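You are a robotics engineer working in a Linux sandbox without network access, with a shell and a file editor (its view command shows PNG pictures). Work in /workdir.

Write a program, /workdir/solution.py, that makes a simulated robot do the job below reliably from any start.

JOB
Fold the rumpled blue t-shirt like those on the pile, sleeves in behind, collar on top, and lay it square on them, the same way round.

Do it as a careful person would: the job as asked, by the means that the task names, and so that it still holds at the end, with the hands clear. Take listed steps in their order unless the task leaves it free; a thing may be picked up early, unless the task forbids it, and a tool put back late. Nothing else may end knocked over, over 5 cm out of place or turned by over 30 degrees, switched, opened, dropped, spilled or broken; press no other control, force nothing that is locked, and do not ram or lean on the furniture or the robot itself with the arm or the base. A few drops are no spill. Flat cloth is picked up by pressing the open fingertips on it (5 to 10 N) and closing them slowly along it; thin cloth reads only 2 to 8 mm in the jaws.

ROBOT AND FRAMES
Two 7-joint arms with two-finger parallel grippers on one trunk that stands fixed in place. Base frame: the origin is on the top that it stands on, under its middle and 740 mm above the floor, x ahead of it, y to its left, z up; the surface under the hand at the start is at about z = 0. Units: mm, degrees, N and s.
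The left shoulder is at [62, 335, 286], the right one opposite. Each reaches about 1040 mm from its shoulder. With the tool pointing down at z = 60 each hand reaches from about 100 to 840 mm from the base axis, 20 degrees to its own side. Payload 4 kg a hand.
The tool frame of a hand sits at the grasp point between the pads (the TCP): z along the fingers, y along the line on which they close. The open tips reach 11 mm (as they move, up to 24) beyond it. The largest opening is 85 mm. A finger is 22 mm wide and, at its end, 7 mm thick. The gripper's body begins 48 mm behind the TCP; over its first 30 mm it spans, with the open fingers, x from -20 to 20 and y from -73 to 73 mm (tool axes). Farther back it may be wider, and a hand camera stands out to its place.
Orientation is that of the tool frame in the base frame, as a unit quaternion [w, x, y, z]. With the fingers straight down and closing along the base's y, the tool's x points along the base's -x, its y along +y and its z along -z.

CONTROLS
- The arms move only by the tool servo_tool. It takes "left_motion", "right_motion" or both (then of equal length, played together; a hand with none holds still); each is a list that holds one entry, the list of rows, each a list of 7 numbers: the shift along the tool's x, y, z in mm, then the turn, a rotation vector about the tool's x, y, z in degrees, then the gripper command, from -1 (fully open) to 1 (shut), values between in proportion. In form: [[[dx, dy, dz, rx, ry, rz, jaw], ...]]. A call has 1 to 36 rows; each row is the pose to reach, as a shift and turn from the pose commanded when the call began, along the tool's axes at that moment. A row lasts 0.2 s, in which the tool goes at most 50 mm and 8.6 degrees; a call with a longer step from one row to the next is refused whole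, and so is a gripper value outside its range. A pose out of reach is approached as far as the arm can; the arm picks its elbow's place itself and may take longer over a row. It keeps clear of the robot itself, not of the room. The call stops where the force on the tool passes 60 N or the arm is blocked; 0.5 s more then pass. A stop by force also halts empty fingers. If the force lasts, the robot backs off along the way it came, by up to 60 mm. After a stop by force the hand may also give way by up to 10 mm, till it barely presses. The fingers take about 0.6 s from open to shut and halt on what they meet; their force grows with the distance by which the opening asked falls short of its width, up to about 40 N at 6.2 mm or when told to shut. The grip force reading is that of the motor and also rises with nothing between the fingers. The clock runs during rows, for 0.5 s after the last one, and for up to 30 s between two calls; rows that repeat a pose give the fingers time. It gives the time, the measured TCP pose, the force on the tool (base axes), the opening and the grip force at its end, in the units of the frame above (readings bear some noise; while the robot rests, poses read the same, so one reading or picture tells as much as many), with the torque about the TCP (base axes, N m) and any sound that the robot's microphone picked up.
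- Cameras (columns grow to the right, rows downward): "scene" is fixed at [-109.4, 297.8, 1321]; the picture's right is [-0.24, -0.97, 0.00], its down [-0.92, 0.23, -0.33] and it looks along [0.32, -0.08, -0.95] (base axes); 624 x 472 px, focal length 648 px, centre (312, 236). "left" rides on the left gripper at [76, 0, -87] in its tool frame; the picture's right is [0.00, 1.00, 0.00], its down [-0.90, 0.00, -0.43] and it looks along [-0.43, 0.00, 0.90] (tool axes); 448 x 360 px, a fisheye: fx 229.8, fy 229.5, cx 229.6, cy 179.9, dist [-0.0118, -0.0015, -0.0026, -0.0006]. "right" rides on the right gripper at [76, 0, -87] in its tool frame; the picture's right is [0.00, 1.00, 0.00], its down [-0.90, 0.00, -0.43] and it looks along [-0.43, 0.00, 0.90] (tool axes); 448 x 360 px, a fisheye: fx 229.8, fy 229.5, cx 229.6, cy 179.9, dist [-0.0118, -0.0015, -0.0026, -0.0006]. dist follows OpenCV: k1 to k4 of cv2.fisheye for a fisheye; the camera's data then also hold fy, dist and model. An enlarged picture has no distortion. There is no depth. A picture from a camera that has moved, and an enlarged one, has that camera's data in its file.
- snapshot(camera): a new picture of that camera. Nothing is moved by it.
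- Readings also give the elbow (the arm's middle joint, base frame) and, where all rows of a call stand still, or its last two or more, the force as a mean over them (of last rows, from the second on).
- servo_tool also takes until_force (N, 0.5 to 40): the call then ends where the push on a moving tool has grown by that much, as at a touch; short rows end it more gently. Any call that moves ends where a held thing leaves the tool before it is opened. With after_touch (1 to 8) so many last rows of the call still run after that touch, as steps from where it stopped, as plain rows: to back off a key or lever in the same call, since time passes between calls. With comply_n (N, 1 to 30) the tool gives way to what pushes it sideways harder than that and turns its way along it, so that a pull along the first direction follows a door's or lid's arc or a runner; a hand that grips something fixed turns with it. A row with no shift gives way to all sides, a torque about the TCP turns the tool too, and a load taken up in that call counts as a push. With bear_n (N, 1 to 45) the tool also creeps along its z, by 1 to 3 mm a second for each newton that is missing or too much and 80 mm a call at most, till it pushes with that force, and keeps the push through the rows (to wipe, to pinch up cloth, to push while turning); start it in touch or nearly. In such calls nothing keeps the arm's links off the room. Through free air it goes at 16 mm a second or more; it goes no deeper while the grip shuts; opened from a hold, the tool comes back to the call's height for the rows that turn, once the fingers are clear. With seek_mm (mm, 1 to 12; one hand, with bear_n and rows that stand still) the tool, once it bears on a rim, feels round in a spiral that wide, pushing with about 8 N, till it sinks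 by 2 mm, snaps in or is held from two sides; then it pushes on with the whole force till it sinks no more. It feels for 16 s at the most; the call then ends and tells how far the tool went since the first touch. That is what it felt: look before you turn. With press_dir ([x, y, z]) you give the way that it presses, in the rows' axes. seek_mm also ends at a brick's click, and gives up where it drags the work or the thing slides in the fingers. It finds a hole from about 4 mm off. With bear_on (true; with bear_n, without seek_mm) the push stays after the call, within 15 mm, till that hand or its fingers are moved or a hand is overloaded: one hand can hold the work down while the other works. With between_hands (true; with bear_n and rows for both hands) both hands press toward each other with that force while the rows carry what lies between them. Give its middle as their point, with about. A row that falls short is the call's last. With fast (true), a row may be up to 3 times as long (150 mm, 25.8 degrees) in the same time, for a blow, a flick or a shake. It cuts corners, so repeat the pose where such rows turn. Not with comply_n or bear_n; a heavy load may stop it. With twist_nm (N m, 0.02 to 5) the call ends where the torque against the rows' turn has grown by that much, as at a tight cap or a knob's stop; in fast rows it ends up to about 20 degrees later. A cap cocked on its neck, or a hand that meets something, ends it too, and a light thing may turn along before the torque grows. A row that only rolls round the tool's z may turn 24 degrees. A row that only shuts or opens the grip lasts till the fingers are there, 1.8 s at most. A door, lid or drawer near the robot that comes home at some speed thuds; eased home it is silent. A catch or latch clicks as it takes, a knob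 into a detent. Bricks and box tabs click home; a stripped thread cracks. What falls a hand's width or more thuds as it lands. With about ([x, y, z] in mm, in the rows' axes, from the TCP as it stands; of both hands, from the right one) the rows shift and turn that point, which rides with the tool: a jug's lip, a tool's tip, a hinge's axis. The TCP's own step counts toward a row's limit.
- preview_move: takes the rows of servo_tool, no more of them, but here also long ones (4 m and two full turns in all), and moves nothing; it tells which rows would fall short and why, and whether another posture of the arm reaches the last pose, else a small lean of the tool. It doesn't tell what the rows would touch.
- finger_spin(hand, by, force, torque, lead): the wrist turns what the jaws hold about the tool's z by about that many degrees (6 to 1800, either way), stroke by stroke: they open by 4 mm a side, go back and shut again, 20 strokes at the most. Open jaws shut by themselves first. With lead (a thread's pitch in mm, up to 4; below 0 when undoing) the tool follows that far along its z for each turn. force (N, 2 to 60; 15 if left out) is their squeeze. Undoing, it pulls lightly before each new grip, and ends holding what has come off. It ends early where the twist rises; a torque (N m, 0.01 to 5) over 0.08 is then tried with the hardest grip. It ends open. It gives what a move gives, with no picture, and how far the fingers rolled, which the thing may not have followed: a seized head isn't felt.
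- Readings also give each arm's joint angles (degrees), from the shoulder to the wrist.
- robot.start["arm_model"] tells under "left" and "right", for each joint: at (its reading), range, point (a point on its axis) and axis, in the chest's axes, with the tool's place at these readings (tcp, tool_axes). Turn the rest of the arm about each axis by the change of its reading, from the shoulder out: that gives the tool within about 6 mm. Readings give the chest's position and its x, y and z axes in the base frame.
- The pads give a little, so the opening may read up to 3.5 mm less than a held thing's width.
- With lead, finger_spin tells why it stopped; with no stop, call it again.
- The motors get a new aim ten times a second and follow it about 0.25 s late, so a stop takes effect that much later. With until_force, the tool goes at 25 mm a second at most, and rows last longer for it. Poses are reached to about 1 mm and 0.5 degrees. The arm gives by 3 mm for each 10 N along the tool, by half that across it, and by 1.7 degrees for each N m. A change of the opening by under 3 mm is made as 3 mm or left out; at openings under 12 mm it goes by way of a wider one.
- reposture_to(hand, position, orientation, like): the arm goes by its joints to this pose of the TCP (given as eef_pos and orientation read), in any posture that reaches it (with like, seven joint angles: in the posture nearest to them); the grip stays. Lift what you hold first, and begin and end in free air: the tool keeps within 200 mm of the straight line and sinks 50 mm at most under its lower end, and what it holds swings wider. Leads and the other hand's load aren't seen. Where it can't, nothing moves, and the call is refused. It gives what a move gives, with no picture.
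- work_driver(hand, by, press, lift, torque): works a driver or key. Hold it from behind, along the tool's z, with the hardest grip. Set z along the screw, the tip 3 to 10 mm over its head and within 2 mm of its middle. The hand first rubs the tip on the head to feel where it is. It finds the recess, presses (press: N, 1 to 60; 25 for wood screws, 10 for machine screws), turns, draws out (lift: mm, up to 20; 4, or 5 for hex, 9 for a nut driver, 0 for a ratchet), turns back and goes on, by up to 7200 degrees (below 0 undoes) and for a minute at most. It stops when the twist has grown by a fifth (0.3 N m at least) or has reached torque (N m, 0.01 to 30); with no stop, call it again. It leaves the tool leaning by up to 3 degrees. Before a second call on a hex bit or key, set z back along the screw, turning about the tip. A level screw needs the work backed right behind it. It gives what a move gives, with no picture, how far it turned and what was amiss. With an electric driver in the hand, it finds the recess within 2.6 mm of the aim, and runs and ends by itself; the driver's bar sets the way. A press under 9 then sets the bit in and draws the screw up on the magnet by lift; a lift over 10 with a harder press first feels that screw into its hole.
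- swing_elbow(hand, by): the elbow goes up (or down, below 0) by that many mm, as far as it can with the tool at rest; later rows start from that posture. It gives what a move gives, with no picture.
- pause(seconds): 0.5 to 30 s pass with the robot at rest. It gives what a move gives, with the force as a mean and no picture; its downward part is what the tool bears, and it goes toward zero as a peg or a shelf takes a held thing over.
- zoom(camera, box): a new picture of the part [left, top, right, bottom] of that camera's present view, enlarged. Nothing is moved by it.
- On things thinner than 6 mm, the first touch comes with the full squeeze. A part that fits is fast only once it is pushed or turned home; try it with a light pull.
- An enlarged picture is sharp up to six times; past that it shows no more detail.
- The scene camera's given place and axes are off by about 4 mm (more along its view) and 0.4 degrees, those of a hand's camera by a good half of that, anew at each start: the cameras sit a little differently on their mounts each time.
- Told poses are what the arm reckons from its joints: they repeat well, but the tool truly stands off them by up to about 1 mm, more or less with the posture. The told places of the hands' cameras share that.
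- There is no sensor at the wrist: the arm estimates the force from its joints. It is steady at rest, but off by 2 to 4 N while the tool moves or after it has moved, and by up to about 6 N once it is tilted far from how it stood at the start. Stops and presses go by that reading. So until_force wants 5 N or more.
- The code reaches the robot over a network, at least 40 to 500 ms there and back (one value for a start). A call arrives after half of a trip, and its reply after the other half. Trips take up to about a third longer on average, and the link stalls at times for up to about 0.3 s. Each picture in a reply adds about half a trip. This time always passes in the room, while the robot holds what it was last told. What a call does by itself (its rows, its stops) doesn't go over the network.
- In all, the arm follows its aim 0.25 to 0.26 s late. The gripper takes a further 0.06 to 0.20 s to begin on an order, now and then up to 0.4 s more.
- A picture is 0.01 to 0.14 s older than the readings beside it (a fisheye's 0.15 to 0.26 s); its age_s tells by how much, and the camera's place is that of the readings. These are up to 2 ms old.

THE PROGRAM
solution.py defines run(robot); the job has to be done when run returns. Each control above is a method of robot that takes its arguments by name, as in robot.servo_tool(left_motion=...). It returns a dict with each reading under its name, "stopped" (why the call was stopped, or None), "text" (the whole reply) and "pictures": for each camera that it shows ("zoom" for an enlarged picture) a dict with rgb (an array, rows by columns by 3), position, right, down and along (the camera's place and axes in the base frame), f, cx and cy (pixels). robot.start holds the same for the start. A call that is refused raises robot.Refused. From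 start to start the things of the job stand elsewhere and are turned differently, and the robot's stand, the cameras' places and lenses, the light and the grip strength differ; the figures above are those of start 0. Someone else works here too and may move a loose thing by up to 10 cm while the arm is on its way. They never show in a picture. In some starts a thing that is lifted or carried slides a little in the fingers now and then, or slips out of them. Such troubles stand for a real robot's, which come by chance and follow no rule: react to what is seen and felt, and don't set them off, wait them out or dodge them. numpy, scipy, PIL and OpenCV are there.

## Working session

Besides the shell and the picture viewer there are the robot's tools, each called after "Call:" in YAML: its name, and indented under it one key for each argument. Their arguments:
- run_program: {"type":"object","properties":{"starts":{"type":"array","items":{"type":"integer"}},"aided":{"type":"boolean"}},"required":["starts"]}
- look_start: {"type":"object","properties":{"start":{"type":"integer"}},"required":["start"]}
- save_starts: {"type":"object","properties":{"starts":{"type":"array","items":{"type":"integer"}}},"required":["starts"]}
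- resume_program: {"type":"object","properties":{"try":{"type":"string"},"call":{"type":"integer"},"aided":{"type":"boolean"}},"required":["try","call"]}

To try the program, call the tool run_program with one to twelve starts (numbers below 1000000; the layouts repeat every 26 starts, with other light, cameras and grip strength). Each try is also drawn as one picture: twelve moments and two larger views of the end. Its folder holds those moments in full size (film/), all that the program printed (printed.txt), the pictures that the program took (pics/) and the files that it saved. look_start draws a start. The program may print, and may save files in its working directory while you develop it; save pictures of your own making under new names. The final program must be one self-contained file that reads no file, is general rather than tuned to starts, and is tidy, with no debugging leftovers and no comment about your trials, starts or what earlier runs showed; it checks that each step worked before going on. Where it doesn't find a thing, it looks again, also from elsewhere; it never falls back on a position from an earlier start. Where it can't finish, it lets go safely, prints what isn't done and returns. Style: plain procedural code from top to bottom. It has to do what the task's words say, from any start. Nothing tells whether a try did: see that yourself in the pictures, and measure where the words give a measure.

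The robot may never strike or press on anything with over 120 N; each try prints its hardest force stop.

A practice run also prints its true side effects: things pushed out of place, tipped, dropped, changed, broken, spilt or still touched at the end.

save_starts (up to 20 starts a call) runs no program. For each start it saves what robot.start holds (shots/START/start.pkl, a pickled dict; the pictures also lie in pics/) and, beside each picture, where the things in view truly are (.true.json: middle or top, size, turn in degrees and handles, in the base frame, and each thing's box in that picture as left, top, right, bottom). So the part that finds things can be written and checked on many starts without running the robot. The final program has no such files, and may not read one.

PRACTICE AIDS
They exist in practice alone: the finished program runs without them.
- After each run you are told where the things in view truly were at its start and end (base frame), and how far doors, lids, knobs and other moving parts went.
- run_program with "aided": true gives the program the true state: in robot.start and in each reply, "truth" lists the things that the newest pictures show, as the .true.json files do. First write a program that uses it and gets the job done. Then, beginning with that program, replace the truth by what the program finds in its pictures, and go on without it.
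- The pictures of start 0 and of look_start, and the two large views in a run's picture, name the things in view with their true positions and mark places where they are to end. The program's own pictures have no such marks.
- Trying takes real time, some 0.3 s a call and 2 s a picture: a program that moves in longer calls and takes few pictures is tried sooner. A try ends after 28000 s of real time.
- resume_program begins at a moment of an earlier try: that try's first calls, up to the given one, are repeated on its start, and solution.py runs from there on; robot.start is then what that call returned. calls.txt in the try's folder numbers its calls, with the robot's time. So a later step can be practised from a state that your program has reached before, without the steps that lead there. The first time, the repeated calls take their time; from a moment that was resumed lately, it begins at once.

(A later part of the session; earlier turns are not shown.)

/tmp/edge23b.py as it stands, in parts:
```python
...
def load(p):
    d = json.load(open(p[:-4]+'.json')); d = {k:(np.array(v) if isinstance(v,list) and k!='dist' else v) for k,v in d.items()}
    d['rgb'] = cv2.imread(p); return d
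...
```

View /tmp/e2.png

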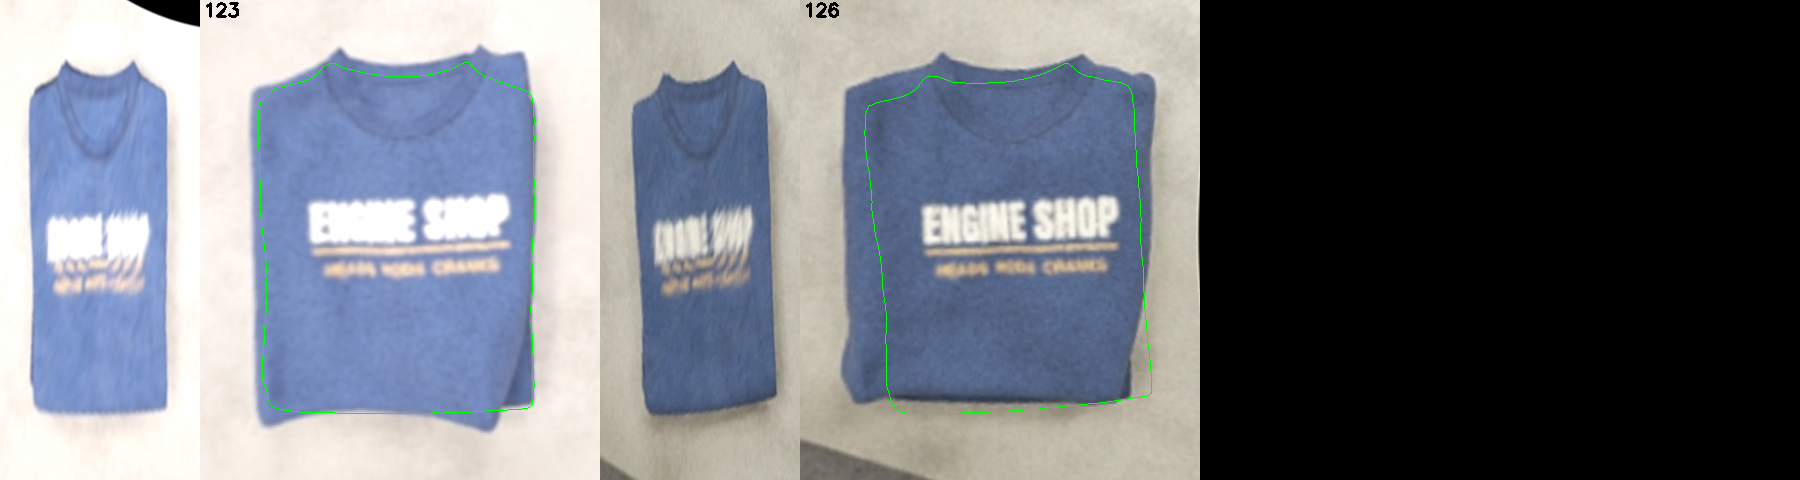

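```bash
cd /workdir; ls shots | head -40 | tr '\n' ' '; echo; python3 - <<'E'
import glob, json
for s in (0,5,13,16,17,18,22):
    for p in sorted(glob.glob(f'shots/{s}/pics/*scene*.true.json')):
        d=json.load(open(p))
        d = d if isinstance(d,list) else d.get('things',d)
        for t in d:
            if 'shirt' in str(t): print(s, str(t)[:260])
E
sed -n 1,110p solution.py; grep -nE "WIDTH|PILE_SIZE|width" solution.py | head -60
```

```text
0 1 10 11 12 13 14 15 16 17 18 19 2 20 21 22 23 24 25 28 3 30 36 4 43 5 54 56 6 62 69 7 8 9 
0 {'name': 'blue t-shirt', 'centre': [232.0, 141.0, 45.0], 'corners': [[207.0, 240.0, 90.0], [132.0, 96.0, 1.0], [256.0, -18.0, 2.0], [377.0, 165.0, 1.0]], 'top_z': 133.0, 'own_corners': [[221.0, 144.0, 55.0], [229.0, 54.0, 1.0], [214.0, 121.0, 1.0], [356.0, 121
5 {'name': 'blue t-shirt', 'centre': [205.0, -102.0, 45.0], 'corners': [[136.0, -187.0, 1.0], [297.0, -232.0, 2.0], [324.0, -15.0, 1.0], [138.0, -24.0, 90.0]], 'top_z': 133.0, 'own_corners': [[194.0, -103.0, 55.0], [241.0, -180.0, 2.0], [198.0, -127.0, 1.0], [32
13 {'name': 'blue t-shirt', 'centre': [140.0, -100.0, 45.0], 'corners': [[117.0, -208.0, 1.0], [281.0, -174.0, 2.0], [205.0, 31.0, 1.0], [44.0, -63.0, 90.0]], 'top_z': 133.0, 'own_corners': [[130.0, -107.0, 55.0], [208.0, -153.0, 1.0], [145.0, -126.0, 1.0], [228.
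13 {'name': 'folded blue t-shirt', 'centre': [506.0, -367.0, 29.0], 'size': [286.0, 372.0, 20.0], 'yaw': -51.0, 'tilt': 0, 'foot_top_z': [20.0, 39.0], 'box': [392, 360, 624, 472]}
13 {'name': 'folded blue t-shirt', 'centre': [519.0, -357.0, 9.0], 'size': [286.0, 372.0, 20.0], 'yaw': -53.0, 'tilt': 0, 'foot_top_z': [-4.0, 22.0], 'box': [379, 358, 559, 472]}
16 {'name': 'blue t-shirt', 'centre': [122.0, -142.0, 45.0], 'corners': [[125.0, -252.0, 1.0], [277.0, -181.0, 2.0], [154.0, 0.0, 1.0], [23.0, -117.0, 86.0]], 'top_z': 133.0, 'own_corners': [[114.0, -152.0, 55.0], [200.0, -178.0, 2.0], [133.0, -167.0, 1.0], [187.
16 {'name': 'folded blue t-shirt', 'centre': [502.0, -415.0, 29.0], 'size': [286.0, 372.0, 20.0], 'yaw': -45.0, 'tilt': 0, 'foot_top_z': [20.0, 39.0], 'box': [554, 228, 624, 453]}
16 {'name': 'folded blue t-shirt', 'centre': [512.0, -400.0, 9.0], 'size': [286.0, 372.0, 20.0], 'yaw': -48.0, 'tilt': 0, 'foot_top_z': [-4.0, 22.0], 'box': [548, 227, 592, 446]}
17 {'name': 'blue t-shirt', 'centre': [392.0, -363.0, 45.0], 'corners': [[449.0, -269.0, 1.0], [283.0, -247.0, 2.0], [288.0, -466.0, 1.0], [462.0, -438.0, 86.0]], 'top_z': 133.0, 'own_corners': [[404.0, -360.0, 55.0], [346.0, -291.0, 1.0], [396.0, -337.0, 1.0], [
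17 {'name': 'folded blue t-shirt', 'centre': [370.0, 181.0, 29.0], 'size': [286.0, 372.0, 20.0], 'yaw': 101.0, 'tilt': 0, 'foot_top_z': [20.0, 39.0], 'box': [0, 189, 156, 467]}
17 {'name': 'folded blue t-shirt', 'centre': [357.0, 167.0, 9.0], 'size': [286.0, 372.0, 20.0], 'yaw': 99.0, 'tilt': 0, 'foot_top_z': [-4.0, 22.0], 'box': [8, 196, 162, 469]}
18 {'name': 'blue t-shirt', 'centre': [192.0, -131.0, 45.0], 'corners': [[162.0, -237.0, 1.0], [328.0, -216.0, 2.0], [267.0, -5.0, 1.0], [106.0, -77.0, 86.0]], 'top_z': 133.0, 'own_corners': [[182.0, -138.0, 55.0], [256.0, -190.0, 1.0], [196.0, -158.0, 1.0], [288
18 {'name': 'folded blue t-shirt', 'centre': [467.0, -438.0, 29.0], 'size': [286.0, 372.0, 20.0], 'yaw': -28.0, 'tilt': 0, 'foot_top_z': [20.0, 39.0], 'box': [524, 244, 624, 465]}
18 {'name': 'folded blue t-shirt', 'centre': [469.0, -424.0, 9.0], 'size': [286.0, 372.0, 20.0], 'yaw': -30.0, 'tilt': 0, 'foot_top_z': [-4.0, 22.0], 'box': [517, 247, 615, 458]}
22 {'name': 'blue t-shirt', 'centre': [157.0, -18.0, 45.0], 'corners': [[145.0, -128.0, 1.0], [306.0, -78.0, 2.0], [210.0, 118.0, 1.0], [59.0, 10.0, 90.0]], 'top_z': 133.0, 'own_corners': [[148.0, -26.0, 55.0], [230.0, -65.0, 2.0], [165.0, -44.0, 1.0], [238.0, 79
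22 {'name': 'folded blue t-shirt', 'centre': [467.0, -388.0, 29.0], 'size': [286.0, 372.0, 20.0], 'yaw': -23.0, 'tilt': 0, 'foot_top_z': [20.0, 39.0], 'box': [364, 66, 577, 231]}
22 {'name': 'folded blue t-shirt', 'centre': [471.0, -378.0, 9.0], 'size': [286.0, 372.0, 20.0], 'yaw': -26.0, 'tilt': 0, 'foot_top_z': [-4.0, 22.0], 'box': [359, 101, 562, 241]}
"""Fold a rumpled t-shirt like those on the pile and lay it square on them.

The shirt is shaken out by taking its lowest point from hand to hand, and laid
down so that its shoulders show. Hung from the shoulders, it is laid down
doubled to the length of the pile. Hung from one side fold, it is laid on the
pile so that both sides and sleeves end behind. A look after each step decides
the next one.

Places on the table are complex numbers x + iy, in mm. A frame is a pair
(origin, unit direction). A shirt's frame has its origin between the two neck
points, and its direction points out of the collar.
"""
import time
from contextlib import suppress
from itertools import product

import cv2
import numpy as np
from scipy import ndimage, stats
from scipy.spatial.transform import Rotation

HANDS = ("left", "right")
OTHER = {"left": "right", "right": "left"}
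OUTWARD = {"left": 1, "right": -1}

# Robot: links, fingertips past the TCP, and the camera mast that leans back between the arms.
SHOULDER_Z, UPPER_ARM, FOREARM, HAND, TIPS = 286, 421, 314, 334, 24
POST, POST_GAP = -50 + 0j, 92
MAST = np.r_[np.linspace([25, 0, 0], [-265, 0, 1100], 23), np.linspace([45, 0, 110], [-110, 0, 110], 4),
             np.linspace([-52, 0, 852], [-160, 0, 852], 3), [[-85, 0, 785]]]
LOOK_Z = 400
OPEN, NARROW, SHUT = 85, 50, 0

# The neighbouring bench: its height over the table, and the distance that hands keep from it.
BENCH_Z, BENCH_GAP = 160, 65

# Garment: its pattern, and its size when folded.
SHIRT_LENGTH, SHIRT_HALF, SLEEVE_HALF = 660, 245, 349
NECK_HALF, NECK_DIP, SEAM_HALF, SEAM_DOWN, SLEEVE_DOWN = 73, 25, 204, 62, 189
SLEEVE_SHAPE = np.array([-80 + 225j, -189 + 349j, -298 + 254j, -278 + 231j])
HEM_SHAPE = np.array([-470 + 245j, -660 + 245j, -660 + 55j])
FOLD_LENGTH, FOLD_HALF, PILE_Z = 364, 142, 39
HEAP_AREA = 75000

# What the jaws read at least when they hold a fold of the doubled shirt.
DOUBLE_FOLD = 4.6

# The bands of the print: from and to below the neck, half width, and how much redder and bluer than the cloth.
PRINT_BANDS = (157, 195, 102, 1, 0.6), (202, 208, 101, 0.8, 0), (217, 229, 89, 0.8, 0)
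PRINT_DOWN = 185

# Laying: how far the hands travel, and how far from the middle they take the cloth.
SPREAD_RUN, FLAT_RUN, WIDE_GRIP = 430, 480, 222

# Where folds are aimed, from the neck and from the middle; they roll a little as they are laid.
WAIST_LINE, NEAR_LINE, FAR_LINE = 350, 149, 162

# How much lower the waist fold settles in a shirt that was turned over and drawn well out.
WAIST_CREEP = 7

# How far the lower end of the doubled shirt hangs toward its waist.
FLARE = 8

# No new shaking is begun after this many seconds on the robot's clock or on the computer's; a fifth later, no other step.
ROBOT_TIME, COMPUTER_TIME = 1800, 16000

# The plan view into which pictures are drawn.
CELL, CORNER, CELLS = 2.5, -650 - 950j, 640
PLAN = CORNER + CELL * (np.arange(CELLS)[:, None] + 1j * np.arange(CELLS))

rig = {}
world = {}


class Missed(Exception):
    """A pinch has caught no cloth, and the hands have left the shirt as it lay."""


def turn(degrees):
    return np.exp(1j * np.radians(degrees))


def bearing(vector):
    return np.degrees(np.angle(vector))


def near(angle, middle, period=360):
    """The equivalent of an angle that lies nearest to middle."""
    return middle + (angle - middle + period / 2) % period - period / 2


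def over(value, limit=0):
    return np.maximum(value - limit, 0)


def place(frame, points):
    return frame[0] + frame[1] * points


def local(frame, points):
    return (points - frame[0]) / frame[1]


def along_line(corners):
    """Points on a line through corners, CELL apart."""
    run = np.cumsum(abs(np.diff(corners, prepend=corners[0])))
    return np.interp(np.arange(0, run[-1], CELL), run, corners)


def mesh(along, across):
48:# The bands of the print: from and to below the neck, half width, and how much redder and bluer than the cloth.
119:    """Depth of points in a rectangle, given as (centre frame, half length, half width)."""
523:    width = picture["rgb"].shape[1]
525:    seen = (angle < 1.03) & (column > 1) & (column < width - 2) & (row > 1) & ~fingers
815:    for outward, depth, width in ((1, length, half), (1j, half, length), (-1, length, half), (-1j, half, length)):
817:        lines = place(edge, np.arange(-60, 70) + 1j * np.arange(10 - width, width - 9, 5)[:, None])
1326:    width, sleeve = NEAR_LINE + FAR_LINE, SLEEVE_HALF - FAR_LINE
1327:    ways = np.arange(width + 1)
1329:    short = max(min(reach.values()), width - sleeve)
1332:        points = {hand: grips[hand] + min(way, reach[hand]) * inward + FLARE * min(z / width, 1) for hand in HANDS}
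1335:    path = [(way, 2 * width - 27 - way) for way in sorted({width - sleeve, short, width})] + [(short, short - 27)] * int(short < width)
1336:    approach = [pair_leg(gate, width + sleeve + 30) for gate in gates(placed(pile, grips, NEAR_LINE * inward))]
1337:    return (approach + [at(width - sleeve, width + sleeve + 25, 40)],
```

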